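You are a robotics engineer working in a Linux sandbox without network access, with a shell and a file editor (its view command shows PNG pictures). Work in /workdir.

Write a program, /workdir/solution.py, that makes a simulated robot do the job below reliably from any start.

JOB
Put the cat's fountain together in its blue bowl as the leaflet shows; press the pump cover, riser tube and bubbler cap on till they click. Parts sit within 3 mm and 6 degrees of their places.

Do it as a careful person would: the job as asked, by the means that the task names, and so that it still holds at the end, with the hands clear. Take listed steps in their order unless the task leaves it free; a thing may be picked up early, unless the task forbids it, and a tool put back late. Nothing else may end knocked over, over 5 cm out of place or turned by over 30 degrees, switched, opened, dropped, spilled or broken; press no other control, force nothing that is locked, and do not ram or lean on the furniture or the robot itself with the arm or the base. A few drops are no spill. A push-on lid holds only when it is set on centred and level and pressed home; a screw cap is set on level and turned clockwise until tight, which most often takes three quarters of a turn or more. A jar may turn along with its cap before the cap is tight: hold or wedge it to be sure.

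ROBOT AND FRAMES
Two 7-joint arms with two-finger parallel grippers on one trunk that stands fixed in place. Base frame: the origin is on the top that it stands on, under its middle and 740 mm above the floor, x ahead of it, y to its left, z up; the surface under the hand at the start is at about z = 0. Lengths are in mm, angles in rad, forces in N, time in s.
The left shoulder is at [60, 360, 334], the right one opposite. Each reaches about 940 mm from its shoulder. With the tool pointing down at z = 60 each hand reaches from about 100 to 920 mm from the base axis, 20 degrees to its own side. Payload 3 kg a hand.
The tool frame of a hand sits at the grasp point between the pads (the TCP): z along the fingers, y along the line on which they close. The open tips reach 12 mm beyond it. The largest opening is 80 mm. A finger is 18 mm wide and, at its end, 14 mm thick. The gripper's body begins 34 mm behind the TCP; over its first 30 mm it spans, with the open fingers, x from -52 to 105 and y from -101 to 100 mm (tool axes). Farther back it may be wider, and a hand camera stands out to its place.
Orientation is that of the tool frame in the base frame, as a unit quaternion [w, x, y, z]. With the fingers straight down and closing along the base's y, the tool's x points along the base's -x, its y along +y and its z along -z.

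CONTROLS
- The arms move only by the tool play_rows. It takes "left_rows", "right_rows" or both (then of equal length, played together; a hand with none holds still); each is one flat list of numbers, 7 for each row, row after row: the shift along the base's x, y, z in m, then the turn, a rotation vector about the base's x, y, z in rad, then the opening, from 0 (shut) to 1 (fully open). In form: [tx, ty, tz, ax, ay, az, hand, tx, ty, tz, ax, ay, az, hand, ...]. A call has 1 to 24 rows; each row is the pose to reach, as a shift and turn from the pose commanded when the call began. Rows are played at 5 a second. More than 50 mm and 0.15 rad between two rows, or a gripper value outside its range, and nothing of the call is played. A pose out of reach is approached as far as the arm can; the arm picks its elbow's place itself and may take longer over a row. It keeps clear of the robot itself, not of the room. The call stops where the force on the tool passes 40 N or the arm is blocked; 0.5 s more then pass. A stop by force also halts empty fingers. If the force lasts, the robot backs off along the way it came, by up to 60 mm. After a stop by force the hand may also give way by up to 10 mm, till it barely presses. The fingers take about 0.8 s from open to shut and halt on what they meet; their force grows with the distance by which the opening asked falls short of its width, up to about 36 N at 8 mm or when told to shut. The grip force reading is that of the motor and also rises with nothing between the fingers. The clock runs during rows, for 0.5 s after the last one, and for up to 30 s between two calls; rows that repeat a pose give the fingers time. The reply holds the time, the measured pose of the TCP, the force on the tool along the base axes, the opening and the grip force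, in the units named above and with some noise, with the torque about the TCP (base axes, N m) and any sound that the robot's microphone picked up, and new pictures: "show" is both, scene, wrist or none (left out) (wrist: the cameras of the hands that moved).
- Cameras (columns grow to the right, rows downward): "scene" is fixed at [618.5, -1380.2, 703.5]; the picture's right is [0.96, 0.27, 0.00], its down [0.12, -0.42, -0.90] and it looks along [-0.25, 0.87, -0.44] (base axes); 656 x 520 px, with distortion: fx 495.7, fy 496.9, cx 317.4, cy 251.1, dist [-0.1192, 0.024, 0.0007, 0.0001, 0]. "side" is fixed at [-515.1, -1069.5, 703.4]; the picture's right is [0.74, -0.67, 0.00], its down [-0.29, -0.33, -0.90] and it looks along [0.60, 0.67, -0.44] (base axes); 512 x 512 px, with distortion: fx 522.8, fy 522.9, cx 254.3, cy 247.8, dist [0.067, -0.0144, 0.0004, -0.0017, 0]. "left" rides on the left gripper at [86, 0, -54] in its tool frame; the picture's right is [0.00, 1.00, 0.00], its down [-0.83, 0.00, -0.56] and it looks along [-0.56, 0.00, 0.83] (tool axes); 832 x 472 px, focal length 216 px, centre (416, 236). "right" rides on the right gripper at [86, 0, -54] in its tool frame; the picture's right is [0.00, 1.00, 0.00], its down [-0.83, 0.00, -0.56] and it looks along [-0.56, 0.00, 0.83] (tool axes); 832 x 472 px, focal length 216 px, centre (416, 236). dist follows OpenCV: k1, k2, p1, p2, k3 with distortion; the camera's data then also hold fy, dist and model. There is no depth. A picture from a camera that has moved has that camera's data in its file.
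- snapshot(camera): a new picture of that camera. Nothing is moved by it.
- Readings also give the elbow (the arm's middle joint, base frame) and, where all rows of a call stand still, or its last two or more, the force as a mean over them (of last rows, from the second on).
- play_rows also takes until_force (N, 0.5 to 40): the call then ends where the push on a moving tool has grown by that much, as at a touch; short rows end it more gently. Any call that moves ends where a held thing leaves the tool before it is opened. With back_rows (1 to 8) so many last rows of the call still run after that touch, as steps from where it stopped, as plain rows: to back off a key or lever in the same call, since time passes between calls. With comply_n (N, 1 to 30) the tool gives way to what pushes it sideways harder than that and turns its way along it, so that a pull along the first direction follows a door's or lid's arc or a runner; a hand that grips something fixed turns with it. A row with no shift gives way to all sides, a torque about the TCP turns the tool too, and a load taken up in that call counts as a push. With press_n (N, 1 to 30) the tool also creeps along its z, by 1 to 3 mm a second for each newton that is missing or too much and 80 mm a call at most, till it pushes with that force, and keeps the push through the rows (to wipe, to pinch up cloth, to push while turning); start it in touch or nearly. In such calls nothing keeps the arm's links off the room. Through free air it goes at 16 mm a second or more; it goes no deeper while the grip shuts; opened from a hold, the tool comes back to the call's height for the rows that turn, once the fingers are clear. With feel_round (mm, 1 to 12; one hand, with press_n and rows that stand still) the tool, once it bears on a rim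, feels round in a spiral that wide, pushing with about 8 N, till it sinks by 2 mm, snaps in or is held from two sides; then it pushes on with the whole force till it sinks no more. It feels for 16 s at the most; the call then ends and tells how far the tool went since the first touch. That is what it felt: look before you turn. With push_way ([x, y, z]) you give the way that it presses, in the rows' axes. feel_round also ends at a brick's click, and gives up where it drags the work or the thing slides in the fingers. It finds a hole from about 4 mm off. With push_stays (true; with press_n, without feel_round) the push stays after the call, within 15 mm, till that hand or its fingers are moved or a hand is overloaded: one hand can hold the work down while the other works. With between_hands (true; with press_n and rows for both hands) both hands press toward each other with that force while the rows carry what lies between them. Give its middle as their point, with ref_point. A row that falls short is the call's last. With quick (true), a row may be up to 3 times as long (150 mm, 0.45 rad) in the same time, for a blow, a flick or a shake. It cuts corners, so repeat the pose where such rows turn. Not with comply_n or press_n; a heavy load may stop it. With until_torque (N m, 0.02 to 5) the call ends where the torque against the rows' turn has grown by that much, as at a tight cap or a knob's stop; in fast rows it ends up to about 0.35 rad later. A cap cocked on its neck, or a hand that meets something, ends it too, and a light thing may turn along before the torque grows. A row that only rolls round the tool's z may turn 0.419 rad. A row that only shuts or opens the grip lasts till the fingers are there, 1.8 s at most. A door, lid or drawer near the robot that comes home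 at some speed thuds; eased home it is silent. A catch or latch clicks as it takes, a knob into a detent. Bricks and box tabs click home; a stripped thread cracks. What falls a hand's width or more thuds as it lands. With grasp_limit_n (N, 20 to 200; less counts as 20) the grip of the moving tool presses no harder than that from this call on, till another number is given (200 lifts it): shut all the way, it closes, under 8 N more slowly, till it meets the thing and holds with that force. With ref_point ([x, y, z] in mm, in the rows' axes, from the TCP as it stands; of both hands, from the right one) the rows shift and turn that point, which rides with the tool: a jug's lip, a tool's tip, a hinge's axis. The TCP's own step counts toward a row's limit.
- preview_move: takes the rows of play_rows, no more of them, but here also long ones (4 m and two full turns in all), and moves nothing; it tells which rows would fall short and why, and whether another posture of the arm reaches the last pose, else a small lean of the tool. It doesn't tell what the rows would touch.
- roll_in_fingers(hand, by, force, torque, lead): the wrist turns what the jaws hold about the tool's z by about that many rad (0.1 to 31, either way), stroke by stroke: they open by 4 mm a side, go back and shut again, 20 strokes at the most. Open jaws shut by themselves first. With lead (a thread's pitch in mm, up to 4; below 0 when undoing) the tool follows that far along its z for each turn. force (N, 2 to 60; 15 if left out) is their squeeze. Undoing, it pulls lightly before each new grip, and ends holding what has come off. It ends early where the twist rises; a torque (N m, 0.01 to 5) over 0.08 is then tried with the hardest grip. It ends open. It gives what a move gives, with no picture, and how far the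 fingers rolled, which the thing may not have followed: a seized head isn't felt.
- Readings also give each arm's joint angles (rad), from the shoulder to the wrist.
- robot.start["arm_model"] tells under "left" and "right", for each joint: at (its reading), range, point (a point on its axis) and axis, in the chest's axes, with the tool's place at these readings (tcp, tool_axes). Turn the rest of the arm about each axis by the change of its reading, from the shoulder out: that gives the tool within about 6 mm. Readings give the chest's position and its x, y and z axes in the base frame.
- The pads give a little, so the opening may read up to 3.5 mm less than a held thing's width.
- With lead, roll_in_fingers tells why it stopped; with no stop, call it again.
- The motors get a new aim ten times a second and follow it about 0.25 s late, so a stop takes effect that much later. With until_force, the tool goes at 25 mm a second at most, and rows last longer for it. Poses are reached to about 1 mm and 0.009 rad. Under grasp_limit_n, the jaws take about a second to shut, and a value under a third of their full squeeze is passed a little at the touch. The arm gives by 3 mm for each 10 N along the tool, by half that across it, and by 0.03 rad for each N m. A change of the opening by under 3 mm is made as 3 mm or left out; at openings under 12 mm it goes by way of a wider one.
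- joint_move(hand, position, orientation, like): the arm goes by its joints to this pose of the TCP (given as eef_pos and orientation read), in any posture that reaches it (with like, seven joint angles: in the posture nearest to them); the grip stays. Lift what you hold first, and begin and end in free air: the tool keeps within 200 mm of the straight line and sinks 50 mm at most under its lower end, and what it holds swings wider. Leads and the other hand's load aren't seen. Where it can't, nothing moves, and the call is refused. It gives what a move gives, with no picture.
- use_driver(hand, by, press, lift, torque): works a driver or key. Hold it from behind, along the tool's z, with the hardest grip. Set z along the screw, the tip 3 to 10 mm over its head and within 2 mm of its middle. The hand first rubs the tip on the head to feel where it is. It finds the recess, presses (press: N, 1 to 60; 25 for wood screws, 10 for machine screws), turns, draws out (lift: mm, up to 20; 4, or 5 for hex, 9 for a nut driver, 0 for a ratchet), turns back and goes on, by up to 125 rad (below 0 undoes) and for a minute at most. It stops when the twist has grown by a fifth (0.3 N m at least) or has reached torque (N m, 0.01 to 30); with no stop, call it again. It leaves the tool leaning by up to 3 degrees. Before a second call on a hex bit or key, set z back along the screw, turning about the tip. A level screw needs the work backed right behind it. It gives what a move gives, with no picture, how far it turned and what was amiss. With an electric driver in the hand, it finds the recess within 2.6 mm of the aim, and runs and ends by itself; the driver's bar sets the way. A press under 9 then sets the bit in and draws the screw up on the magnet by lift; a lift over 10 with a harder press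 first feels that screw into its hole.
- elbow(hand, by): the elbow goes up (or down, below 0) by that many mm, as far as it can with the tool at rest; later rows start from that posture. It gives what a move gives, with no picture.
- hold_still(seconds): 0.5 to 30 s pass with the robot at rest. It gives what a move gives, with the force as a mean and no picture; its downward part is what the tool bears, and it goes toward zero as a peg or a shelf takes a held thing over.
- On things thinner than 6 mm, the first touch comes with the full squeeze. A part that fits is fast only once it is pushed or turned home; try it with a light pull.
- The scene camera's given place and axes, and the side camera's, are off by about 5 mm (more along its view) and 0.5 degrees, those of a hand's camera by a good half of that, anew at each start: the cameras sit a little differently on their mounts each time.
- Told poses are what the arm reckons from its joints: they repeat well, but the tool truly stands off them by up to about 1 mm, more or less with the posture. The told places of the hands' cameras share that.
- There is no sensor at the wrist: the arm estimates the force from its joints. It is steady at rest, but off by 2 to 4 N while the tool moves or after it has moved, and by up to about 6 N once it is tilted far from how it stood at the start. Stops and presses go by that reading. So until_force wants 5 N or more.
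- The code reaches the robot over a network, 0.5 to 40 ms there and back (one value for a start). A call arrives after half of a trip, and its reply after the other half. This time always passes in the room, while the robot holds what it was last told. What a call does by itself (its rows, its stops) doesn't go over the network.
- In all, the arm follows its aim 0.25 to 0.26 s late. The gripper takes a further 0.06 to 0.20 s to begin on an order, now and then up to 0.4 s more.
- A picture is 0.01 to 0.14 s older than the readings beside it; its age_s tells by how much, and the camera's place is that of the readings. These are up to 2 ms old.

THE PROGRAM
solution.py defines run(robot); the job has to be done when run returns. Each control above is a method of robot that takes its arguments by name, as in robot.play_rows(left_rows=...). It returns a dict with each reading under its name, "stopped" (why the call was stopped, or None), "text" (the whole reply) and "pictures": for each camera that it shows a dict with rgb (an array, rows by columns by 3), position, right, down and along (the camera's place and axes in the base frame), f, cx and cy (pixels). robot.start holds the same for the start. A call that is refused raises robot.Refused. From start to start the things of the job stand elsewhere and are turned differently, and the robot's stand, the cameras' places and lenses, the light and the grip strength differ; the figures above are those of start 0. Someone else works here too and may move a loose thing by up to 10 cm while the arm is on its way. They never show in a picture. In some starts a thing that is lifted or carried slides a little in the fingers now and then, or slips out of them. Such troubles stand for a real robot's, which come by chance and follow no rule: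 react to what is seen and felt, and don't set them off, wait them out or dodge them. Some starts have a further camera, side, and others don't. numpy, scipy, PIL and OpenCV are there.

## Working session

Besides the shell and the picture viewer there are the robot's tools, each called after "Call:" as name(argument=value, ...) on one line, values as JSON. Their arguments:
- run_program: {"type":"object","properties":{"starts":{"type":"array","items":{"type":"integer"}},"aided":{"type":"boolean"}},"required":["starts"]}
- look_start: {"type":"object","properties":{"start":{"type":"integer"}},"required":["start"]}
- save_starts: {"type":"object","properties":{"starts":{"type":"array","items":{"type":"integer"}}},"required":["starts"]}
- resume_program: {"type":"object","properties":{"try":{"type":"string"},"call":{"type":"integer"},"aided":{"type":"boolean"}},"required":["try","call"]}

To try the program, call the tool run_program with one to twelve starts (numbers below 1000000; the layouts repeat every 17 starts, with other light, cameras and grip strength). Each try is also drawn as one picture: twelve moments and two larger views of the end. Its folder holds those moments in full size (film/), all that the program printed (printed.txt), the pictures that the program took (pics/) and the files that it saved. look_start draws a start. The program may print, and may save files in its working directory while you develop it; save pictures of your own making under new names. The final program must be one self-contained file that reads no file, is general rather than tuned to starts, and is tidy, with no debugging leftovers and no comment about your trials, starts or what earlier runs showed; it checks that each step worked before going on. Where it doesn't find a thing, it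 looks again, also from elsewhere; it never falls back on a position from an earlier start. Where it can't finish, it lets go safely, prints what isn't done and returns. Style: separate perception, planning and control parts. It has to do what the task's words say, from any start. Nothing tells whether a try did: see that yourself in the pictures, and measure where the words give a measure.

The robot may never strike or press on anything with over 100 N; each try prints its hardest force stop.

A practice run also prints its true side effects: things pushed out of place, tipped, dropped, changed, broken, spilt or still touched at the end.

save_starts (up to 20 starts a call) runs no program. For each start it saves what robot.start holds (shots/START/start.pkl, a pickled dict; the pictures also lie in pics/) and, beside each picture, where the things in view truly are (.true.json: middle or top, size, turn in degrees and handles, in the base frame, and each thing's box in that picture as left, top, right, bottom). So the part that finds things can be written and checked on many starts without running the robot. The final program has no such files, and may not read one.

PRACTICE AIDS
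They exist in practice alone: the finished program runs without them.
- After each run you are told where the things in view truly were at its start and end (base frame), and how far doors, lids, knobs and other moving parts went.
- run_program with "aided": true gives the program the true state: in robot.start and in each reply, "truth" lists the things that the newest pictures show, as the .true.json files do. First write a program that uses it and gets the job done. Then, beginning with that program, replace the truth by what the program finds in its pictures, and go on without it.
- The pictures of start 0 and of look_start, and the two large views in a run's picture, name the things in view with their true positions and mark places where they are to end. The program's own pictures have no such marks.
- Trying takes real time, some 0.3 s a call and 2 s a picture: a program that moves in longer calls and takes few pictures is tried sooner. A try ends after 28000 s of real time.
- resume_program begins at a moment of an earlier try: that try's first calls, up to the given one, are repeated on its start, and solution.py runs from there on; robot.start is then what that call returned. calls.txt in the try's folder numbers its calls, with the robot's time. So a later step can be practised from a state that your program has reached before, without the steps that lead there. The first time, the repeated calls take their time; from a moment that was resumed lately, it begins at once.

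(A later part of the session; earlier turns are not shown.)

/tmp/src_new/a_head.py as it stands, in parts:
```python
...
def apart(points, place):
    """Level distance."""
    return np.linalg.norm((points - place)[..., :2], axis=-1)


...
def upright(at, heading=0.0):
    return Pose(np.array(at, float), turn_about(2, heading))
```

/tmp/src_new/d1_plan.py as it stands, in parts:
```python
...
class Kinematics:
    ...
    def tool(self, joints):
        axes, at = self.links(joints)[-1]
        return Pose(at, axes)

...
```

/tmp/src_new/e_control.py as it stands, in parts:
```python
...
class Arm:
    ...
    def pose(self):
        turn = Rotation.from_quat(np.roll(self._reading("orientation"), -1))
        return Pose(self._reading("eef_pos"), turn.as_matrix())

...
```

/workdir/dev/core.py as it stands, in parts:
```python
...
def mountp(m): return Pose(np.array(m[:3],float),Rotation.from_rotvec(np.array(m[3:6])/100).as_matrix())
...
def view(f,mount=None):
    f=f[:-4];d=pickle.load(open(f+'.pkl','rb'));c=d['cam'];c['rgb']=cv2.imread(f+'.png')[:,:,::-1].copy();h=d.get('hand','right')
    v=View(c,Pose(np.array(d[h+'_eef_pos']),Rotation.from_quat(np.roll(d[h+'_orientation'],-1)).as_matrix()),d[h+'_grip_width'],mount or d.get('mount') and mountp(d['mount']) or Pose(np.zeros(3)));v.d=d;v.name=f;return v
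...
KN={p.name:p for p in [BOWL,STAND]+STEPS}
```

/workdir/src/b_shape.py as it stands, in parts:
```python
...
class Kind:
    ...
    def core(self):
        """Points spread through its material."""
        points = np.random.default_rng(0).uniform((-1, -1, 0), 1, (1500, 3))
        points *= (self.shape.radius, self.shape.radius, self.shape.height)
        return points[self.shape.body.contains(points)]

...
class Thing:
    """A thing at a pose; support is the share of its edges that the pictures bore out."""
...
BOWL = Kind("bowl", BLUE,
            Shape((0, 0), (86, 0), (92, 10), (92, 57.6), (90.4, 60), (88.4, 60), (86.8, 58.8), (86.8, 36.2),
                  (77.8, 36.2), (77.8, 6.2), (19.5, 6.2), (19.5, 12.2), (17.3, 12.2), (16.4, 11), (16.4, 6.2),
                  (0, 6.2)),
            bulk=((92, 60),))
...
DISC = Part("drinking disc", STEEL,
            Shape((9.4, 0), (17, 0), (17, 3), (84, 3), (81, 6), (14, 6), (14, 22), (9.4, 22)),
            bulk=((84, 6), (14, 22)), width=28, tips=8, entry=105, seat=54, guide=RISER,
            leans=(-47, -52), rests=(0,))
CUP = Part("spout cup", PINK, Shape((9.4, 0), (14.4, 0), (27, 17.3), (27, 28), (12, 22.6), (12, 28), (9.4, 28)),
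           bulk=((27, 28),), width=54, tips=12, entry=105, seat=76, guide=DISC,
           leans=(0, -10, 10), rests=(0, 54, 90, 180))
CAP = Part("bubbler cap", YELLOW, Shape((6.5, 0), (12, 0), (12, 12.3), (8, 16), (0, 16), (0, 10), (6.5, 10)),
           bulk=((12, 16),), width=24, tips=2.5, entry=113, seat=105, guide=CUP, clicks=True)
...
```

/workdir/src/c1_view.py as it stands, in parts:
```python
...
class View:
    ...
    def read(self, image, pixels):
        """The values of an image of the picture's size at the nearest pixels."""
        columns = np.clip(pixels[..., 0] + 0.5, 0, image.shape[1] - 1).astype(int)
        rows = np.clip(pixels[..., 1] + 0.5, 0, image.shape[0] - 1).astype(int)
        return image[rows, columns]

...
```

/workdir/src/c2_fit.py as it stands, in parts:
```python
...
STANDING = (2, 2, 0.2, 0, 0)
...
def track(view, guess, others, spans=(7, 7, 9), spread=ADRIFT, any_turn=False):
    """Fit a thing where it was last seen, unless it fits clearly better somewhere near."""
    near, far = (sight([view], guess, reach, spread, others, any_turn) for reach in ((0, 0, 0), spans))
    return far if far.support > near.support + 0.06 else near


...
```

View /workdir/pics/a.png

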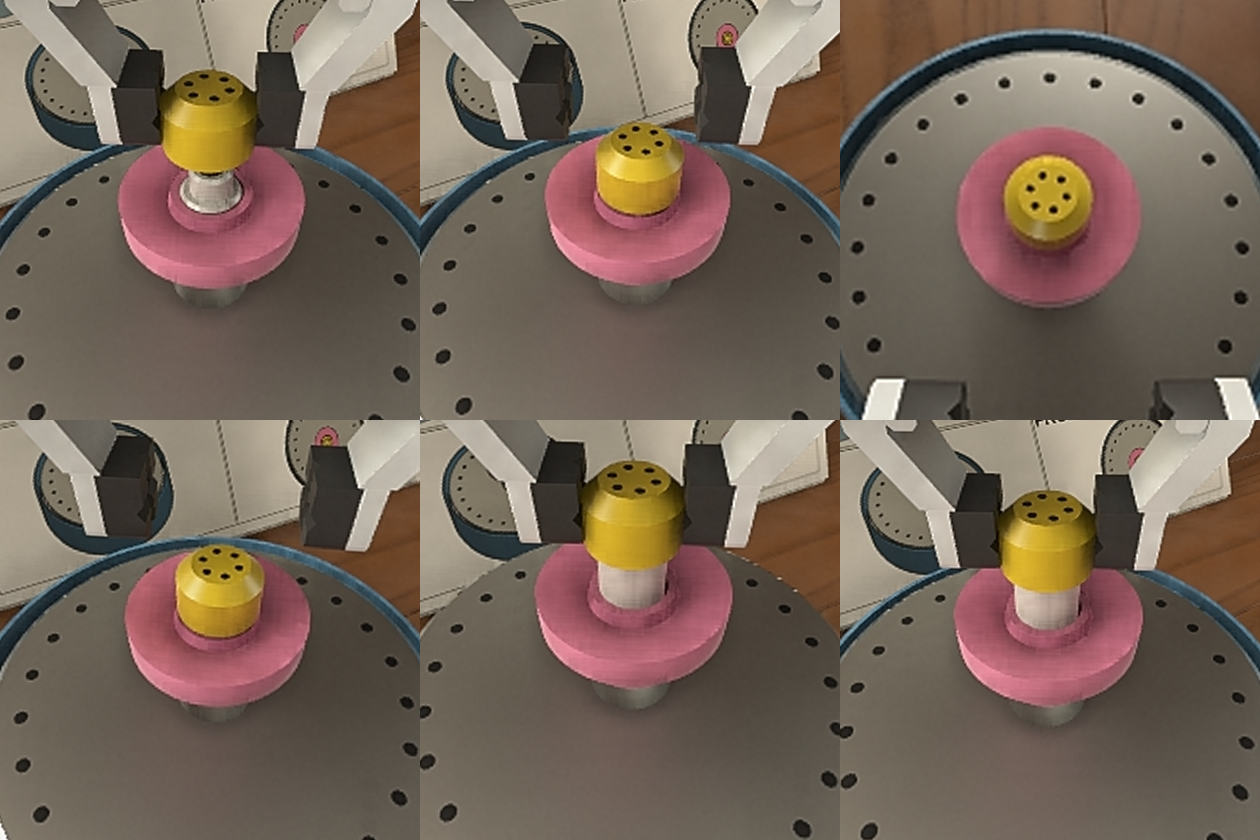

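```bash
cd /workdir; cat src/c2_fit.py
```

```text
def nudged(pose, change):
    """A pose after a shift (mm) and a turn (hundredths of a rad) in its own axes."""
    return pose.carrying(Pose(change[:3], Rotation.from_rotvec(change[3:] / 100).as_matrix()))


def best_shift(views, shape, pose, spans, others):
    """The pose, shifted along the base's axes to where the shape's edges match best, and that match."""
    nearest = min(np.linalg.norm(pose.at - view.camera.at) / view.focal for view in views)
    volume = np.prod([2 * span for span in spans if span])
    step = max(1.2 * nearest, (volume / 6000) ** (1 / np.count_nonzero(spans)))
    ticks = [step * np.arange(-int(span / step), int(span / step) + 1) for span in spans]
    shifts = np.stack(np.meshgrid(*ticks), -1).reshape(-1, 3)
    total, count = np.zeros(len(shifts)), 20
    for view in views:
        points, tangents = view.edges_of(shape, pose, others, spacing=4.0)
        every = len(points) // 250 + 1
        points, tangents = pose.to_outer(points[::every]), tangents[::every] @ pose.axes.T
        moved = np.float32(view.camera.to_inner(points)) + np.float32(shifts @ view.camera.axes)[:, None]
        total += view.edge_match(view.pixels(moved), view.normals(points, tangents)[1]).sum(axis=1)
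        count += len(points)
    return pose.shifted(shifts[total.argmax()]), total.max() / count


def best_turn(views, shape, pose):
    """The pose, turned about its own axis to where the shape's features match best."""
    turns = turn_about(2, np.arange(0, shape.period, 0.6 / shape.radius))
    total = np.zeros(len(turns))
    for view in views:
        points, tangents = shape.edges(pose.to_inner(view.camera.at), 2.0 + shape.radius / 50)
        for k, turn in enumerate(turns):
            turned = pose.to_outer(points @ turn.T)
            pixels, normals = view.normals(turned, tangents @ (pose.axes @ turn).T)
            total[k] += view.edge_match(pixels, normals)[view.in_sight(turned)].sum()
    return Pose(pose.at, pose.axes @ turns[total.argmax()])


def settle(views, shape, place, spread, others=(), reaches=(3.0, 2.0, 1.5)):
    """Fit numbers so that the edges of a shape lie on those in the pictures.

    place(numbers, view) gives the poses of the camera and of the shape.  The numbers start at
    zero, with the given spread.  Returns them, and the share of edge points that fit.
    """
    numbers, stiffness = np.zeros(len(spread)), np.diag(np.maximum(spread, 1e-3) ** -2.0)
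    for reach in reaches:
        found = []
        for view in views:
            view.camera, pose = place(numbers, view)
            points, tangents = view.edges_of(shape, pose, others, spacing=2.0)
            if len(points) < 12:
                continue
            pixels, normals = view.normals(pose.to_outer(points), tangents @ pose.axes.T)
            tries = [place(numbers + step, view) for step in 0.01 * np.eye(len(spread))]
            moved = np.array([view.pixels(camera.to_inner(pose.to_outer(points))) for camera, pose in tries])
            found.append((((moved - pixels) * normals).sum(-1).T / 0.01, *view.nearest_edges(pixels, normals, reach)))
        if not found:
            return numbers, 0.0
        slopes, offsets, weights = map(np.concatenate, zip(*found))
        change = np.zeros(len(spread))
        for _ in range(6):
            trust = weights / (1 + (4 * (slopes @ change - offsets) / reach) ** 2)
            change = np.linalg.solve(slopes.T @ (slopes * trust[:, None]) + stiffness,
                                     slopes.T @ (trust * offsets) - stiffness @ numbers)
        numbers = numbers + change
    return numbers, float((weights * (np.abs(slopes @ change - offsets) < 0.7)).sum() / (len(weights) + 4))


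def sight(views, guess, spans, spread, others=(), any_turn=False):
    """Search for a thing round its guessed pose, then fit it closely.

    spans is how far to search along the base's axes; spread is the trust in the outcome
    of that search: three shifts and two tilts, along and about those axes.
    """
    shape, pose = guess.kind.shape, guess.pose
    if any(spans):
        pose, _ = best_shift(views, shape.body if any_turn else shape, pose, spans, others)
    if any_turn and shape.period:
        pose, _ = best_shift(views, shape, best_turn(views, shape, pose), (2, 2, 0), others)

    def placed(numbers):
        spin = numbers[5] * pose.axes[:, 2]
        return pose.moved(numbers[:3], (np.r_[numbers[3:5], 0] + spin) / 100)

    numbers, support = settle(views, shape, lambda numbers, view: (view.camera, placed(numbers)),
                              np.r_[spread, 10 if shape.period else 0], others)
    return Thing(guess.kind, placed(numbers), support)


def calibrate(views, bowl):
    """The camera's true pose in its told one, and the bowl, from several views of the empty bowl."""
    loosely = [sight([view], bowl, (12, 12, 9), (3, 3, 3, 2, 2)).pose for view in views]
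    marks = np.array([(0, 0, 6), (0, 0, 60)])
    spread = np.array([3, 3, 4, 0.6, 0.6, 0.6, 10, 10])

    def place(numbers, view):
        return nudged(view.told, numbers[:6]), bowl.pose.shifted(np.r_[numbers[6:], 0])

    def misfit(numbers):
        gaps = [camera.to_inner(pose.to_outer(marks)) - view.camera.to_inner(seen.to_outer(marks))
                for view, seen in zip(views, loosely) for camera, pose in [place(numbers, view)]]
        return np.r_[np.ravel(gaps) / 0.4, numbers / spread]

    rough = least_squares(misfit, np.zeros(8), loss="soft_l1").x
    fine, support = settle(views, BOWL.shape, lambda numbers, view: place(rough + numbers, view), spread / 5)
    return nudged(Pose(np.zeros(3)), (rough + fine)[:6]), Thing(BOWL, place(rough + fine, views[0])[1], support)


STANDING = (2, 2, 0.2, 0, 0)
LEVEL = (2, 2, 1, 0, 0)
ADRIFT = (2, 2, 2, 3, 3)
TUMBLED = (2, 2, 2, 10, 10)
GLIMPSED, SEEN = 0.29, 0.42


def borne_out(thing):
    """Whether a fit is good enough to believe; the black motor shows its edges only faintly."""
    return thing.support > (0.34 if thing.kind is MOTOR else SEEN)


def measurable(view, thing, others):
    """Whether enough of a thing should show in a picture to measure it."""
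    return len(view.edges_of(thing.kind.shape, thing.pose, others, spacing=2.0)[0]) > (130 if thing.kind.wide else 70)


def track(view, guess, others, spans=(7, 7, 9), spread=ADRIFT, any_turn=False):
    """Fit a thing where it was last seen, unless it fits clearly better somewhere near."""
    near, far = (sight([view], guess, reach, spread, others, any_turn) for reach in ((0, 0, 0), spans))
    return far if far.support > near.support + 0.06 else near


def shown(view, image, points, things):
    """The mean of an image at those points that no thing hides, or 0."""
    seen = view.in_sight(points, [(thing.kind.shape.body, thing.pose) for thing in things])
    return view.read(image, view.project(points[seen])).sum() / max(seen.sum(), 1)


def has_its_colour(view, thing, others):
    part, corners = thing.kind, thing.kind.shape.body.corners
    points = np.vstack([circle(radius, z) for radius, z in (corners + np.roll(corners, 2, axis=0)) / 2])
    likeness = np.max([view.likeness(colour, cast=0.06) for colour in (part.colour, part.face) if colour], axis=0)
    return shown(view, np.sqrt(likeness), thing.pose.to_outer(points), others) > 0.3


def outline_match(view, thing, others):
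    """How well the outline of a thing covers just what stands out from the ground near it: from 0 to 1."""
    eye, disc = view.camera.at, np.vstack([circle(k / 11, 0, 5 * k) for k in range(1, 12)])
    facing = Rotation.align_vectors(thing.middle - eye, UP)[0]
    points = eye + 1.4 * (thing.middle - eye + facing.apply(disc) * (1.5 * thing.kind.size + 4))
    small = [(other.kind.shape.body, other.pose) for other in others if not other.kind.wide]
    points = points[view.in_sight(points, small)]
    inside, pixels = ~view.in_sight(points, [(thing.kind.shape, thing.pose)]), view.project(points)
    if inside.all():
        return 0.0
    tints = view.read(view.tint, pixels)
    usual = np.exp(-0.5 * (((tints - np.median(tints[~inside], axis=0)) / (0.09, 0.09, 0.5)) ** 2).sum(-1))
    stands_out = np.clip(1.5 - 3 * np.maximum(usual, view.read(view.ground, pixels)), 0, 1)
    return stands_out[inside].sum() / (np.maximum(stands_out, inside).sum() + 1)


def oddness(thing, others):
    """How unlike a rest a pose is, sunk in other things or afloat with nothing near: from 0 to 1."""
    near = [other for other in others if apart(other.middle, thing.middle) < other.kind.shape.radius + thing.kind.size]
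    if not near:
        return np.clip((abs(thing.spot[2]) - 2) / 10, 0, 0.3)
    points = thing.pose.to_outer(thing.kind.core)
    return np.any([other.kind.shape.body.contains(other.pose.to_inner(points)) for other in near], axis=0).mean()


def merit(views, thing, others):
    """How well the pictures bear out a pose.  The tops of the parts have more edges to miss than their undersides."""
    outline = np.mean([outline_match(view, thing, others) for view in views])
    return thing.support + 0.6 * outline + 0.1 * (not thing.fallen) - oddness(thing, others)


def polished(views, fit, others):
    """A fit after small turns about its middle, as far as they help."""
    half = fit.kind.shape.height / 2 * UP
    for angle in (0.13, 0.13, 0.06):
        turns = Rotation.from_rotvec(circle(angle, 0, 4)).as_matrix()
        tries = [replace(fit, pose=fit.pose.carrying(Pose(half - turn @ half, turn))) for turn in turns]
        fit = max(fit, *(sight(views, guess, (2, 2, 2), TUMBLED, others) for guess in tries),
                  key=lambda found: found.support)
    return fit


def best_fit(views, part, guesses, spans, others):
    """The best fit near any of some guessed poses that has the part's colour: (merit, thing)."""
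    def best_first(things):
        return sorted(things, key=lambda thing: -merit(views, thing, others))

    rough = [Thing(part, *best_shift(views, part.shape.body, pose, spans, others)) for pose in guesses]
    rough.sort(key=lambda guess: -guess.support)
    fits = [sight(views, guess, (3, 3, 5), TUMBLED, others, any_turn=True)
            for guess in rough[:5] + best_first(rough[5:40])[:6]]
    fits = [fit for fit in fits if fit.support > GLIMPSED and any(has_its_colour(view, fit, others) for view in views)]
    fits = best_first(polished(views, fit, others) for fit in best_first(fits)[:4])
    return (merit(views, fits[0], others), fits[0]) if fits else (0.0, None)


def middle_by_colour(views, part, place):
    """The point near a place, at any height, at which the pictures show a patch of a part's colour and size."""
    points = place * (1, 1, 0) + np.mgrid[-40:41:4, -40:41:4, 8:130:4].reshape(3, -1).T
    scores = np.zeros(len(points))
    for view in views:
        image = np.sqrt(view.likeness(part.colour)) * (1 - view.ground)
        facing = Rotation.align_vectors(place - view.camera.at, UP)[0]
        for share, weight in ((0.4, 1), (0.8, 1), (1.35, -1)):
            scores += weight * view.mean_round(image, points, facing.apply(circle(share * part.size, 0)))
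    return points[scores.argmax()]


def likeliest_rest(views, guess, others):
    """A part that rests near a guess, on a level face or else perched on something; or None."""
    part, span = guess.kind, 12 + min(guess.kind.size, 40) / 2

    def slants(tilts, spacing):
        return [(heading, tilt) for tilt in tilts
                for heading in np.linspace(0, 2 * np.pi, int(2 * np.pi * np.sin(tilt) / spacing) + 1, endpoint=False)]

    level = [part.resting(guess.spot, *slant) for slant in slants(np.radians(part.rests), 4.5 / part.size)]
    score, best = best_fit(views, part, [guess.pose, *level], (span, span, 0), others)
    crowded = any(apart(other.middle, guess.spot) < other.kind.shape.radius + 2 * part.size for other in others)
    if score < 1.0 and crowded and len(views) > 1:
        middle, step = middle_by_colour(views, part, guess.spot), 7 / part.size
        tilts = np.arange(0, max(np.radians(part.rests[-1]), 0.45), step)
        perched = [part.centred(middle, *slant) for slant in slants(tilts, step)]
        other_score, other = best_fit(views, part, perched, (span / 2,) * 3, others)
        if other_score > max(score + 0.1, 0.85):
            score, best = other_score, other
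    return best if best and (score > 1.0 or best.support - oddness(best, others) > 0.52) else None
```

```bash
cd /workdir; cat > dev/v8.py <<'E'
exec(open('/workdir/dev/core.py').read())
fs=sorted(glob.glob('/workdir/runs/048_start437/s3[1-6]*.png'))
for f in fs:
    n=int(f.split('/')[-1][1:4])
    if n in (318,328,330,337,339,356):
        v=view(f);print(f,v.tool.at)
        th=[Thing(KN[k],mountp(m)) for k,m in v.d['things']]
        if n>=337 and not any(t.kind is CAP for t in th): th.append(Thing(CAP,upright((370.3,-351.8,105))))
        if n==318: th.append(Thing(CUP,upright((370.3,-351.8,76))))
        for t in th:
            if t.kind in (BOWL,DISC,CUP,CAP) and apart(t.pose.at,(370,-351,0))<10:
                s=track(v,t,[o for o in th if o is not t])
                s2=track(v,t,[o for o in th if o is not t],(6,6,0),STANDING)
                print('   ',t.kind.name,t.pose.at,'->',s.pose.at,np.degrees(s.pose.axes[:2,2]),'%.2f'%s.support,' | ',s2.pose.at,'%.2f'%s2.support)
E
python3 dev/v8.py
```

```text
/workdir/runs/048_start437/s318_check_seated_cup.png [ 371.2 -350.5  146.6]
    bowl [ 370.14 -351.25    0.  ] -> [ 370.71 -351.26   -0.08] [ 0.05 -0.2 ] 0.76  |  [ 370.77 -351.35   -0.11] 0.76
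    drinking disc [ 369.7  -350.79   54.  ] -> [ 370.32 -350.79   54.53] [0.04 0.11] 0.87  |  [ 370.3  -350.92   54.25] 0.89
    spout cup [ 370.3 -351.8   76. ] -> [ 370.32 -351.21   75.74] [-0.11 -0.17] 0.86  |  [ 370.19 -351.23   75.9 ] 0.86
/workdir/runs/048_start437/s328_aim_cap.png [ 369.7 -351.2  143.7]
    bowl [ 370.77 -351.35    0.  ] -> [ 370.6  -351.34    0.41] [ 0.09 -0.07] 0.74  |  [ 370.67 -351.38    0.27] 0.74
    drinking disc [ 370.32 -350.89   54.  ] -> [ 370.28 -350.75   55.19] [0.05 0.17] 0.76  |  [ 370.25 -350.86   54.28] 0.64
    spout cup [ 370.26 -351.18   76.  ] -> [ 370.3  -351.15   76.29] [-0.02 -0.12] 0.78  |  [ 370.41 -351.26   76.1 ] 0.77
/workdir/runs/048_start437/s330_aim_cap.png [ 371.4 -350.6  136. ]
    bowl [ 370.67 -351.38    0.  ] -> [ 370.62 -351.74    0.01] [ 0.05 -0.16] 0.73  |  [ 370.7  -351.83   -0.01] 0.72
    drinking disc [ 370.23 -350.93   54.  ] -> [ 370.25 -351.29   54.75] [-0.07  0.05] 0.76  |  [ 370.25 -351.3    54.22] 0.84
    spout cup [ 370.26 -351.18   76.  ] -> [ 370.41 -351.78   75.9 ] [-0.19  0.  ] 0.78  |  [ 370.26 -351.74   75.96] 0.78
/workdir/runs/048_start437/s337_check_seated_cap.png [ 370.6 -351.6  137.6]
    bowl [ 370.7  -351.82    0.  ] -> [ 370.45 -351.15   -0.02] [ 0.09 -0.19] 0.78  |  [ 370.56 -351.25   -0.05] 0.77
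    drinking disc [ 370.26 -351.37   54.  ] -> [ 370.54 -353.44   54.56] [ 0.41 -0.36] 0.79  |  [ 370.57 -353.52   54.13] 0.83
    spout cup [ 370.27 -351.76   76.  ] -> [ 370.51 -353.87   76.  ] [ 0.02 -0.12] 0.84  |  [ 370.53 -353.93   76.  ] 0.84
    bubbler cap [ 370.3 -351.8  105. ] -> [ 370.44 -354.16  105.41] [-0.75 -1.2 ] 0.85  |  [ 370.59 -354.52  105.04] 0.81
/workdir/runs/048_start437/s339_<lambda>_cap.png [ 372.6 -417.1  169.1]
    bowl [ 370.56 -351.25    0.  ] -> [ 370.78 -352.04    0.12] [0.17 0.19] 0.73  |  [ 370.83 -351.96    0.03] 0.74
    drinking disc [ 370.12 -350.8    54.  ] -> [ 370.38 -354.21   54.29] [-0.92  0.14] 0.79  |  [ 370.77 -354.26   54.06] 0.80
    spout cup [ 370.13 -351.19   76.  ] -> [ 370.15 -354.16   75.47] [ 0.3  -0.52] 0.78  |  [ 370.27 -354.5    75.96] 0.78
    bubbler cap [ 370.3 -351.8  105. ] -> [ 370.19 -355.24  105.69] [ 0.1  -0.78] 0.87  |  [ 370.21 -355.18  105.01] 0.86
/workdir/runs/048_start437/s356_fetch_cap.png [ 370.2 -355.2  144.2]
    bowl [ 370.83 -351.97    0.  ] -> [ 370.49 -351.01    0.16] [ 0.02 -0.22] 0.74  |  [ 370.54 -351.11    0.08] 0.74
    drinking disc [ 370.38 -351.52   54.  ] -> [ 370.47 -353.51   54.49] [ 0.02 -0.55] 0.81  |  [ 370.54 -353.37   54.18] 0.86
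    spout cup [ 370.39 -351.91   76.  ] -> [ 370.45 -353.77   76.  ] [-0.03 -0.16] 0.88  |  [ 370.45 -353.84   76.  ] 0.88
    bubbler cap [ 370.19 -355.06  105.11] -> [ 370.28 -354.09  105.51] [-0.68 -1.14] 0.93  |  [ 370.43 -354.27  105.17] 0.92
```

```bash
cd /workdir; ls runs/048_start437 | grep -v -e '^s[0-9]' -e '^state'; cat runs/048_start437/printed.txt | head -30; for r in runs/0{26,38,39,48}_*; do echo -n "$(basename $r) "; grep -h 'check_seated cap' $r/log.txt | tail -1 | cut -c1-200 | tr '\n' ' '; grep -h '# aim' $r/log.txt | tail -1 | cut -c1-80; done
```

```text
calls.txt
film
film.png
log.txt
pics
printed.txt
solution.py
pump motor: the bowl is not where it was seen
pump motor: it slipped out of the fingers
bubbler cap: it does not sit in its place
bubbler cap: it does not go into its seat
bubbler cap: it does not go into its seat
bubbler cap: it does not go into its seat
bubbler cap: it does not go into its seat
bubbler cap: it does not go into its seat
bubbler cap: it does not go into its seat
Not done: bubbler cap
real 4728 s, robot 1230 s
026_start200    # check_seated cap [ 313.5 -346.6  104.5] tilt0.3 s0.91; cap [ 313.5 -346.6  104.5] tilt0.4 s0.91     # aim [ 313.5 -345.9  104.4] | bowl [ 312.6 -346.2   -0.6] tilt0.0 s0.79; bow
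026_start201    # check_seated cap [ 310.1 -350.2  104.9] tilt0.4 s0.91; cap [ 310.1 -350.2  104.9] tilt0.5 s0.91     # aim [ 310.3 -350.1  104.7] | bowl [ 309.8 -350.3   -0.3] tilt0.0 s0.79; bow
026_start202    # check_seated cap [ 329.1 -344.3  104.9] tilt0.3 s0.87; cap [ 329.  -344.3  104.8] tilt0.4 s0.87     # aim [ 328.9 -344.6  105.3] | bowl [ 329.  -345.     0.3] tilt0.0 s0.77; bow
026_start203    # check_seated cap [ 309.7 -347.9  105.2] tilt0.9 s0.84; cap [ 309.8 -347.7  105.4] tilt0.9 s0.83     # aim [ 309.9 -348.2  104.8] | bowl [ 309.2 -347.2   -0.2] tilt0.0 s0.73; bow
026_start204    # check_seated cap [ 294.4 -346.4  104.7] tilt0.4 s0.75; cap [ 294.3 -346.3  104.8] tilt0.7 s0.76     # aim [ 294.6 -345.8  104.7] | bowl [ 293.9 -346.3   -0.3] tilt0.0 s0.75; bow
026_start205    # check_seated cap [ 313.9 -348.5  104.9] tilt0.7 s0.81; cap [ 314.  -348.5  105. ] tilt0.7 s0.80     # aim [ 313.9 -348.6  105.3] | bowl [ 313.6 -348.8    0.3] tilt0.0 s0.72; bow
026_start206    # check_seated cap [ 316.1 -394.5  105.7] tilt1.2 s0.79; cap [ 316.1 -394.5  105.7] tilt1.3 s0.79     # aim [ 316.1 -395.   105.2] | bowl [ 315.3 -394.3    0.2] tilt0.0 s0.72; bow
026_start207    # check_seated cap [ 283.6 -350.6  105.3] tilt0.5 s0.78; cap [ 283.7 -350.6  105.4] tilt0.5 s0.78     # aim [ 284.  -350.9  105. ] | bowl [ 283.5 -350.7   -0. ] tilt0.0 s0.69; bow
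026_start208    # check_seated cap [ 309.3 -349.9  105.2] tilt0.4 s0.85; cap [ 309.4 -349.8  105.3] tilt0.5 s0.83     # aim [ 309.8 -348.8  104.9] | bowl [ 309.5 -349.7   -0.1] tilt0.0 s0.77; bow
026_start209    # check_seated cap [ 309.6 -350.4  104.9] tilt0.9 s0.84; cap [ 309.6 -350.3  105.1] tilt0.9 s0.83     # aim [ 309.6 -350.5  104.8] | bowl [ 309.2 -350.7   -0.2] tilt0.0 s0.74; bow
026_start210    # check_seated cap [ 311.2 -347.8  105.3] tilt0.4 s0.74; cap [ 311.  -347.8  105. ] tilt0.5 s0.74     # aim [ 310.6 -347.7  105.2] | bowl [ 310.8 -347.8    0.2] tilt0.0 s0.72; bow
026_start211    # check_seated cap [ 310.  -349.5  104.9] tilt0.6 s0.86; cap [ 310.2 -349.5  105. ] tilt0.5 s0.86     # aim [ 309.6 -349.8  104.8] | bowl [ 309.8 -349.5   -0.2] tilt0.0 s0.76; bow
038_start403    # check_seated cap [ 312.4 -343.1  105.1] tilt0.5 s0.88; cap [ 312.4 -343.2  105. ] tilt0.6 s0.87     # aim [ 312.7 -342.9  105. ] | bowl [ 312.  -342.8    0. ] tilt0.0 s0.77; bow
038_start404    # check_seated cap [ 314.1 -348.5  105.3] tilt0.5 s0.80; cap [ 314.1 -348.5  105.3] tilt0.6 s0.80     # aim [ 313.9 -349.5  104.7] | bowl [ 313.9 -348.6   -0.3] tilt0.0 s0.74; bow
038_start405    # check_seated cap [ 311.1 -348.3  104.6] tilt0.2 s0.91; cap [ 311.  -348.3  104.5] tilt0.2 s0.92     # aim [ 311.  -348.5  104.8] | bowl [ 310.5 -348.3   -0.2] tilt0.0 s0.78; bow
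038_start406    # check_seated cap [ 332.7 -343.7  104.9] tilt0.5 s0.94; cap [ 332.6 -343.8  104.8] tilt0.5 s0.93     # aim [ 332.6 -344.2  105.1] | bowl [ 332.  -343.9    0.1] tilt0.0 s0.75; bow
038_start407    # check_seated cap [ 323.6 -361.   105. ] tilt0.6 s0.90; cap [ 323.8 -360.9  105.2] tilt0.5 s0.91     # aim [ 322.7 -361.   105. ] | bowl [ 323.3 -361.4   -0. ] tilt0.0 s0.79; bow
038_start408    # check_seated cap [ 295.1 -345.9  104.6] tilt0.5 s0.87; cap [ 295.1 -345.9  104.6] tilt0.5 s0.86     # aim [ 294.8 -345.8  105.5] | bowl [ 294.8 -345.8    0.5] tilt0.0 s0.81; bow
038_start409    # check_seated cap [ 308.6 -350.8  104.9] tilt1.4 s0.72; cap [ 308.7 -350.7  105. ] tilt1.4 s0.71     # aim [ 308.4 -350.9  104.7] | bowl [ 307.9 -350.7   -0.3] tilt0.0 s0.66; bow
038_start410    # check_seated cap [ 313.  -393.9  104.5] tilt0.6 s0.83; cap [ 313.  -393.9  104.6] tilt0.6 s0.84     # aim [ 311.5 -394.5  104.2] | bowl [ 312.8 -393.7   -0.8] tilt0.0 s0.74; bow
038_start411    # check_seated cap [ 332.7 -362.6  104.8] tilt0.3 s0.80; cap [ 332.9 -362.5  105. ] tilt0.3 s0.81     # aim [ 331.8 -363.   104.9] | bowl [ 333.6 -362.4   -0.1] tilt0.0 s0.72; bow
038_start412    # check_seated cap [ 310.4 -351.4  105.2] tilt0.5 s0.79; cap [ 310.3 -351.4  105.1] tilt0.5 s0.77     # aim [ 310.4 -351.1  104.9] | bowl [ 309.8 -350.7   -0.1] tilt0.0 s0.74; bow
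038_start413    # check_seated cap [ 309.1 -349.2  105. ] tilt1.2 s0.85; cap [ 309.2 -349.2  105.1] tilt1.2 s0.86     # aim [ 308.6 -349.8  105. ] | bowl [ 308.6 -349.3    0. ] tilt0.0 s0.75; bow
038_start414    # check_seated cap [ 310.3 -347.8  105.3] tilt0.6 s0.86; cap [ 310.3 -347.9  105.2] tilt0.7 s0.86     # aim [ 310.  -349.   104.7] | bowl [ 310.  -348.    -0.3] tilt0.0 s0.75; bow
039_start415    # check_seated cap [ 309.9 -350.3  104.8] tilt0.6 s0.90; cap [ 309.8 -350.3  104.7] tilt0.7 s0.90     # aim [ 310.  -350.1  104.8] | bowl [ 309.3 -350.2   -0.2] tilt0.0 s0.78; bow
039_start416    # check_seated cap [ 311.4 -449.7  105.3] tilt0.9 s0.84; cap [ 311.5 -449.7  105.4] tilt0.9 s0.83     # aim [ 310.2 -449.7  105.3] | bowl [ 310.4 -449.9    0.3] tilt0.0 s0.78; bow
039_start417    # check_seated cap [ 311.5 -350.1  104.7] tilt0.4 s0.93; cap [ 311.6 -350.   104.8] tilt0.4 s0.93     # aim [ 311.1 -350.2  105. ] | bowl [ 310.9 -350.3    0. ] tilt0.0 s0.78; bow
039_start418    # check_seated cap [ 356.2 -348.4  105.1] tilt0.5 s0.88; cap [ 356.1 -348.3  105.2] tilt0.4 s0.87     # aim [ 355.8 -348.1  105. ] | bowl [ 355.9 -348.     0. ] tilt0.0 s0.70; bow
039_start419    # check_seated cap [ 335.7 -394.2  105. ] tilt0.2 s0.86; cap [ 335.8 -394.2  105.1] tilt0.2 s0.86     # aim [ 335.4 -394.2  104.9] | bowl [ 335.  -394.5   -0.1] tilt0.0 s0.77; bow
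039_start420    # check_seated cap [ 313.2 -341.9  104.9] tilt0.5 s0.88; cap [ 313.3 -341.7  105.1] tilt0.4 s0.89     # aim [ 312.7 -341.9  104.8] | bowl [ 312.5 -342.2   -0.2] tilt0.0 s0.80; bow
039_start421    # check_seated cap [ 314.6 -347.8  105. ] tilt0.6 s0.83; cap [ 314.5 -348.   104.8] tilt0.6 s0.86     # aim [ 313.9 -348.4  105.2] | bowl [ 314.2 -348.     0.2] tilt0.0 s0.80; bow
039_start423    # aim [ 328.1 -341.9   24.5] | bowl [ 328.8 -341.7    0.5] tilt0.0 s0.67; bow
039_start424    # check_seated cap [ 315.2 -357.7  104.9] tilt0.7 s0.78; cap [ 315.  -357.7  104.7] tilt0.6 s0.82     # aim [ 314.1 -357.7  104.9] | bowl [ 314.4 -357.9   -0.1] tilt0.0 s0.74; bow
039_start425    # check_seated cap [ 295.2 -345.5  104.7] tilt0.5 s0.88; cap [ 295.2 -345.5  104.8] tilt0.5 s0.88     # aim [ 294.5 -344.9  104.4] | bowl [ 294.8 -345.7   -0.6] tilt0.0 s0.78; bow
039_start426    # check_seated cap [ 319.4 -350.   105.2] tilt0.3 s0.74; cap [ 318.7 -349.7  104.7] tilt0.7 s0.82     # aim [ 318.3 -350.3  105.2] | bowl [ 318.7 -350.1    0.2] tilt0.0 s0.77; bow
048_start427    # check_seated cap [ 316.1 -393.4  101.6] tilt0.6 s0.37; cap [ 316.  -393.7  104.6] tilt0.5 s0.90     # aim [ 315.6 -393.4  104.5] | bowl [ 315.7 -394.    -0.5] tilt0.0 s0.79; bow
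048_start428    # check_seated cap [ 289.5 -352.2  105.6] tilt1.4 s0.73; cap [ 289.8 -352.   106.1] tilt1.5 s0.72     # aim [ 288.3 -352.   105.1] | bowl [ 288.7 -352.5    0.1] tilt0.0 s0.65; bow
048_start430    # check_seated cap [ 375.7 -371.1  105.1] tilt0.2 s0.90; cap [ 375.7 -371.   105.2] tilt0.2 s0.91     # aim [ 375.5 -370.1  105.2] | bowl [ 374.2 -370.4    0.2] tilt0.0 s0.76; bow
048_start431    # check_seated cap [ 311.5 -348.7  104.9] tilt1.4 s0.68; cap [ 310.8 -349.5  104.6] tilt0.3 s0.83     # aim [ 310.4 -349.7  104.9] | bowl [ 310.5 -349.5   -0.1] tilt0.0 s0.78; bow
048_start432    # check_seated cap [ 311.9 -349.2  105. ] tilt0.5 s0.91; cap [ 311.8 -349.3  104.9] tilt0.5 s0.91     # aim [ 311.5 -349.6  105. ] | bowl [ 311.6 -349.3   -0. ] tilt0.0 s0.78; bow
048_start433    # check_seated cap [ 310.3 -450.4  105.5] tilt0.9 s0.83; cap [ 310.3 -450.5  105.6] tilt0.9 s0.81     # aim [ 310.2 -450.2  105.3] | bowl [ 310.  -450.1    0.3] tilt0.0 s0.78; bow
048_start434    # check_seated cap [ 310.4 -349.4  105.2] tilt0.4 s0.82; cap [ 310.5 -349.4  105.3] tilt0.4 s0.82     # aim [ 309.4 -349.1  105.2] | bowl [ 309.5 -349.8    0.2] tilt0.0 s0.77; bow
048_start435    # check_seated cap [ 356.7 -348.3  104.6] tilt0.2 s0.92; cap [ 356.5 -348.2  104.8] tilt0.3 s0.93     # aim [ 355.8 -348.1  105. ] | bowl [ 356.  -347.4    0. ] tilt0.0 s0.76; bow
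048_start436    # check_seated cap [ 333.9 -395.6  104.9] tilt0.6 s0.91; cap [ 333.9 -395.5  105. ] tilt0.5 s0.91     # aim [ 333.9 -395.2  105.2] | bowl [ 333.4 -395.2    0.2] tilt0.0 s0.74; bow
048_start437    # aim [ 377.6 -350.7  105.3] | bowl [ 374.7 -350.8    0.3] tilt0.0 s0.74; bow
048_start438    # check_seated cap [ 314.5 -346.9  104.8] tilt0.5 s0.87; cap [ 314.5 -347.1  104.7] tilt0.6 s0.87     # aim [ 314.7 -347.7  104.8] | bowl [ 314.  -347.4   -0.2] tilt0.0 s0.77; bow
```

```bash
cd /workdir; grep -n -A400 '=====.*cup' runs/048_start436/log.txt | grep -v snapshot | sed -E 's/  +/ /g' | cut -c1-420 | head -42; grep -h REFUSED runs/0{26,27,38,39,44,48}_*/log.txt | sed -E 's/^[0-9]+ //' | cut -c1-400 | sort | uniq -c | sort -rn | head -40
```

```text
324: # fitting ===== cup [ 139.4 -214.9 -0. ] tilt0.0 s0.86 lean 0 h -150 180 roll 0 put [ 334. -396. 76.] q [ 1.04 0.15 0.26 2.92 2.66 -0.09 1.25] [ 1.85 -0.17 -1.88 2.57 2.83 -0.54 0.24]
325-223 play_rows r t 346.3 [335.0, -395.1, 142.7] q [1.46, -0.16, -1.82, 2.62, 0.21, 1.24, 0.34] F [2.1, 0.7, -1.2] w 66.2 0.1 
326- # route 3 False
327-224 joint_move r t 348.9 [477.5, -456.0, 238.2] q [1.17, -0.27, -1.72, 2.42, 0.74, 1.22, 0.84] F [-1.0, 0.5, 2.4] w 66.2 0.0 
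328-225 joint_move r t 350.4 [552.2, -622.1, 397.7] q [0.92, -0.32, -1.67, 2.2, 1.3, 1.24, 1.3] F [-3.8, 0.3, 4.2] w 66.2 0.0 
329-226 joint_move r t 352.5 [303.4, -217.8, 78.0] q [1.24, -0.06, -0.82, 2.96, 1.33, 0.49, 0.88] F [1.4, 1.3, 2.3] w 66.2 0.1 
330-227 joint_move r t 354.2 [259.7, -195.2, 59.1] q [1.09, 0.05, -0.22, 2.94, 2.0, 0.2, 1.07] F [2.5, 0.7, 1.2] w 66.2 0.0 
331-228 joint_move r t 355.8 [139.5, -214.7, 51.6] q [1.03, 0.15, 0.27, 2.92, 2.66, -0.09, 1.25] F [0.4, 0.6, 1.2] w 66.2 0.0 
333- # !!!!! TROUBLE it is not where it was seen | last: cup [ 139.4 -214.5 -0.1] tilt0.6 s0.16; cup [ 136.7 -221.9 4.9] tilt1.2 s0.20
334-230 play_rows r t 357.8 [139.4, -214.1, 79.2] q [0.28, 0.06, 0.92, 2.91, 2.88, -0.2, 0.94] F [0.4, 1.4, -0.4] w 66.2 0.1 {'until_force': 15} ["right hand out of reach, approached as far as the arm can: row 3 (row 3: the arm would meet the robot's body; short by 16.0 mm and 0.0 rad)"]
335-231 play_rows r t 358.9 [139.3, -214.1, 79.1] q [0.28, 0.06, 0.91, 2.91, 2.88, -0.2, 0.94] F [0.4, 1.5, -0.4] w 79.9 0.1 
336- # route 2 False
337-232 joint_move r t 361.1 [415.8, -575.8, 261.5] q [-0.59, -0.28, 0.3, 2.66, 2.18, -0.13, 0.81] F [-1.5, 0.2, 2.4] w 79.9 0.1 
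338-233 joint_move r t 362.9 [459.2, -659.6, 269.8] q [-0.62, -0.18, 0.01, 2.58, 1.46, 0.35, 0.55] F [-2.2, 0.1, 4.2] w 79.9 0.0 
339-234 joint_move r t 364.6 [381.0, -693.8, 223.2] q [-0.78, -0.08, -0.17, 2.5, 0.76, 0.83, 0.28] F [-0.5, 0.6, 4.0] w 79.9 0.0 
340-235 joint_move r t 366.5 [169.8, -699.7, 187.8] q [-0.93, 0.02, -0.34, 2.42, 0.03, 1.3, 0.03] F [2.5, 1.6, 2.2] w 79.9 0.2 
342- # route 1 False
343-237 joint_move r t 369.0 [358.2, -711.8, 187.1] q [-0.63, 0.16, -0.08, 2.26, -0.5, 1.15, -0.62] F [0.4, 1.2, 1.1] w 79.9 0.1 
345- # route 1 False
346-239 joint_move r t 371.4 [361.2, -425.0, 187.6] q [-0.17, -0.11, -0.02, 2.58, -0.05, 1.26, -0.04] F [0.2, 0.3, 0.5] w 79.9 0.0 
348- # route 1 False
349-241 joint_move r t 373.3 [360.8, -118.7, 187.5] q [0.53, 0.05, 0.02, 2.39, 0.3, 1.25, 0.35] F [1.5, -2.1, 0.2] w 79.9 0.1 
351- # route 1 False
352-243 joint_move r t 374.9 [193.4, -57.2, 187.6] q [0.56, -0.09, 0.48, 2.55, 0.28, 1.24, 0.24] F [0.3, -1.2, 0.1] w 79.9 0.0 
354- # inventory cap [ 263.8 -843.5 0. ] tilt0.0 s0.82; stand [ 188.7 -501.2 0. ] tilt0.0 s0.74
355- # route 3 False
356-245 joint_move r t 378.4 [182.8, -73.9, 155.9] q [1.17, -0.33, 0.14, 2.96, -0.71, 0.64, -0.18] F [-0.4, -0.2, 0.9] w 79.9 0.1 
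357-246 joint_move r t 380.4 [174.9, -1.1, 167.9] q [1.17, -0.22, 0.0, 2.87, -1.41, 0.25, -1.05] F [-0.3, -0.5, 3.3] w 79.9 0.0 
358-247 joint_move r t 382.3 [141.1, -21.9, 157.0] q [1.27, -0.12, -0.22, 2.78, -2.12, -0.12, -1.9] F [0.3, 1.8, 2.1] w 79.9 0.0 
359-248 joint_move r t 384.2 [156.8, -136.0, 144.8] q [1.24, -0.02, -0.34, 2.7, -2.78, -0.49, -2.82] F [0.3, 2.1, 1.9] w 79.9 0.1 
360-249 joint_move r t 386.3 [186.5, -255.8, 111.5] q [1.13, 0.11, -0.72, 2.81, -2.8, -0.5, -3.06] F [0.2, 1.9, 0.6] w 79.9 0.0 
362- # route 2 False
363-251 joint_move r t 388.3 [238.5, -223.4, 206.6] q [0.6, -0.44, -0.34, 2.88, -2.8, -0.5, -2.98] F [-1.1, 1.9, 0.9] w 79.9 0.0 
364-252 joint_move r t 389.9 [286.7, -279.6, 295.0] q [0.08, -0.98, 0.04, 2.96, -2.8, -0.49, -2.89] F [-1.7, 1.8, 1.3] w 79.9 0.0 
365-253 joint_move r t 392.0 [389.4, -166.6, 304.3] q [0.3, -0.64, 0.04, 2.9, -1.87, 0.03, -1.93] F [-4.8, -1.7, 3.3] w 79.9 0.1 
366-254 joint_move r t 394.0 [399.9, -187.7, 194.1] q [0.51, -0.29, 0.04, 2.84, -0.94, 0.55, -0.97] F [-2.9, 0.3, 3.2] w 79.9 0.0 
367-255 joint_move r t 396.0 [218.2, -215.3, 94.8] q [0.7, 0.05, 0.06, 2.78, -0.03, 1.08, -0.0] F [0.9, 0.1, 1.1] w 79.9 0.1 
369- # examine [ 179. -256. 0.] -> cup [ 179. -255.7 0. ] tilt0.0 s0.88 [ 179. -256. 14.] | cup 20s
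370: # fitting ===== cup [ 179. -255.7 0. ] tilt0.0 s0.88 lean 0 h -105 180 roll 0 put [ 334. -396. 76.] q [ 0.72 0.14 0.24 2.94 2.66 -0.07 0.13] [ 1.85 -0.17 -1.88 2.57 2.83 -0.54 0.24]
371-257 play_rows r t 401.9 [218.6, -215.4, 94.7] q [0.7, 0.06, 0.06, 2.78, -0.03, 1.08, -0.01] F [0.4, 0.3, 0.9] w 66.0 0.0 
372- # route 2 False
373-258 joint_move r t 403.5 [233.6, -112.3, 125.0] q [0.7, -0.07, 0.08, 2.77, 0.54, 0.92, 0.12] F [0.8, -1.5, 1.3] w 66.0 0.1 
      4 joint_move REFUSED it found no way there; nothing moved [ 0.78  0.13  0.28  2.98  2.5  -0.06  0.38]
      4 joint_move REFUSED it found no way there; nothing moved [ 0.73  0.14  0.24  2.94  2.67 -0.07  0.13]
      4 joint_move REFUSED it found no way there; nothing moved [ 0.72  0.14 -0.24  2.94 -2.66 -0.07 -1.31]
      3 joint_move REFUSED it found no way there; nothing moved [ 2.78  0.15 -1.78  2.19 -1.04  0.16  0.07]
      3 joint_move REFUSED it found no way there; nothing moved [ 2.78  0.12 -1.71  2.22 -1.05  0.2   0.09]
      3 joint_move REFUSED it found no way there; nothing moved [ 0.66  0.12 -0.28  2.98 -2.47 -0.05 -1.6 ]
      2 joint_move REFUSED it found no way there; nothing moved [-1.94 -0.3   1.84  2.54  0.9   1.36  0.28]
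      2 joint_move REFUSED it found no way there; nothing moved [-1.46 -0.13  1.23  2.64 -2.79 -0.42 -0.66]
      2 joint_move REFUSED it found no way there; nothing moved [-1.43 -0.17  1.46  2.67 -2.8  -0.51 -0.01]
      2 joint_move REFUSED it found no way there; nothing moved [-1.43  0.22  1.63  2.69  2.68 -0.51  0.43]
      2 joint_move REFUSED it found no way there; nothing moved [-1.36 -0.18  1.15  2.63 -2.74 -0.48 -0.89]
      2 joint_move REFUSED it found no way there; nothing moved [-1.31 -0.08  0.83  2.64 -2.76 -0.46 -0.76]
      2 joint_move REFUSED it found no way there; nothing moved [-1.08 -0.03  0.8   2.63 -2.76 -0.42 -0.95]
      2 joint_move REFUSED it found no way there; nothing moved [-0.8   0.38  1.87  2.21  2.07  0.72 -0.3 ]
      2 joint_move REFUSED it found no way there; nothing moved [-0.8   0.38  1.87  2.21  2.06  0.72 -0.29]
      2 joint_move REFUSED it found no way there; nothing moved [-0.75  0.38  1.82  2.2   2.06  0.71 -0.28]
      2 joint_move REFUSED it found no way there; nothing moved [-0.73  0.03  0.89  2.78  1.96 -0.11 -0.6 ]
      2 joint_move REFUSED it found no way there; nothing moved [-0.69  0.5   2.01  2.14  2.07  0.54 -0.44]
      2 joint_move REFUSED it found no way there; nothing moved [-0.68  0.5   2.01  2.14  2.05  0.54 -0.43]
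      2 joint_move REFUSED it found no way there; nothing moved [-0.64 -0.14  1.3   2.83  1.95  0.05 -1.46]
      2 joint_move REFUSED it found no way there; nothing moved [-0.62  0.5   1.95  2.13  2.05  0.53 -0.42]
      2 joint_move REFUSED it found no way there; nothing moved [-0.58 -0.11  1.14  2.84  1.88  0.09 -1.84]
      2 joint_move REFUSED it found no way there; nothing moved [-0.51 -0.24  1.6   2.42 -0.76 -0.41 -2.25]
      2 joint_move REFUSED it found no way there; nothing moved [-0.48 -0.24  1.58  2.38 -0.59 -0.41 -2.14]
      2 joint_move REFUSED it found no way there; nothing moved [ 1.73 -0.16 -1.56  2.65  2.8  -0.52 -2.68]
      2 joint_move REFUSED it found no way there; nothing moved [ 0.38 -1.59 -0.22  2.38  2.78  0.28 -0.93]
      1 joint_move REFUSED it found no way there; nothing moved [-2.33 -0.14  2.33  2.52  0.66  1.28  0.31]
      1 joint_move REFUSED it found no way there; nothing moved [-2.32 -0.13  2.32  2.53  0.65  1.28  0.31]
      1 joint_move REFUSED it found no way there; nothing moved [-2.31 -0.15  2.31  2.51  0.67  1.29  0.31]
      1 joint_move REFUSED it found no way there; nothing moved [-2.31 -0.14  2.31  2.52  0.66  1.28  0.31]
      1 joint_move REFUSED it found no way there; nothing moved [-2.31 -0.13  2.31  2.53  0.65  1.28  0.31]
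      1 joint_move REFUSED it found no way there; nothing moved [-2.3  -0.14  2.3   2.53  0.66  1.28  0.31]
      1 joint_move REFUSED it found no way there; nothing moved [-2.26 -0.34  1.6   2.75 -2.36 -0.51 -0.15]
      1 joint_move REFUSED it found no way there; nothing moved [-2.26 -0.15  2.28  2.52  0.68  1.29  0.31]
      1 joint_move REFUSED it found no way there; nothing moved [-2.26 -0.13  2.27  2.54  0.66  1.28  0.31]
      1 joint_move REFUSED it found no way there; nothing moved [-2.23 -0.04  2.34  2.61  0.49  1.27  0.28]
      1 joint_move REFUSED it found no way there; nothing moved [-2.18 -0.3   1.87  2.53  0.94  1.34  0.31]
      1 joint_move REFUSED it found no way there; nothing moved [-2.13 -0.2   2.71  2.58  2.7  -0.42 -1.12]
      1 joint_move REFUSED it found no way there; nothing moved [-2.13 -0.18  2.12  2.51  0.69  1.32  0.28]
      1 joint_move REFUSED it found no way there; nothing moved [-2.11  0.03  1.57  2.89  0.33  1.1   0.21]
```

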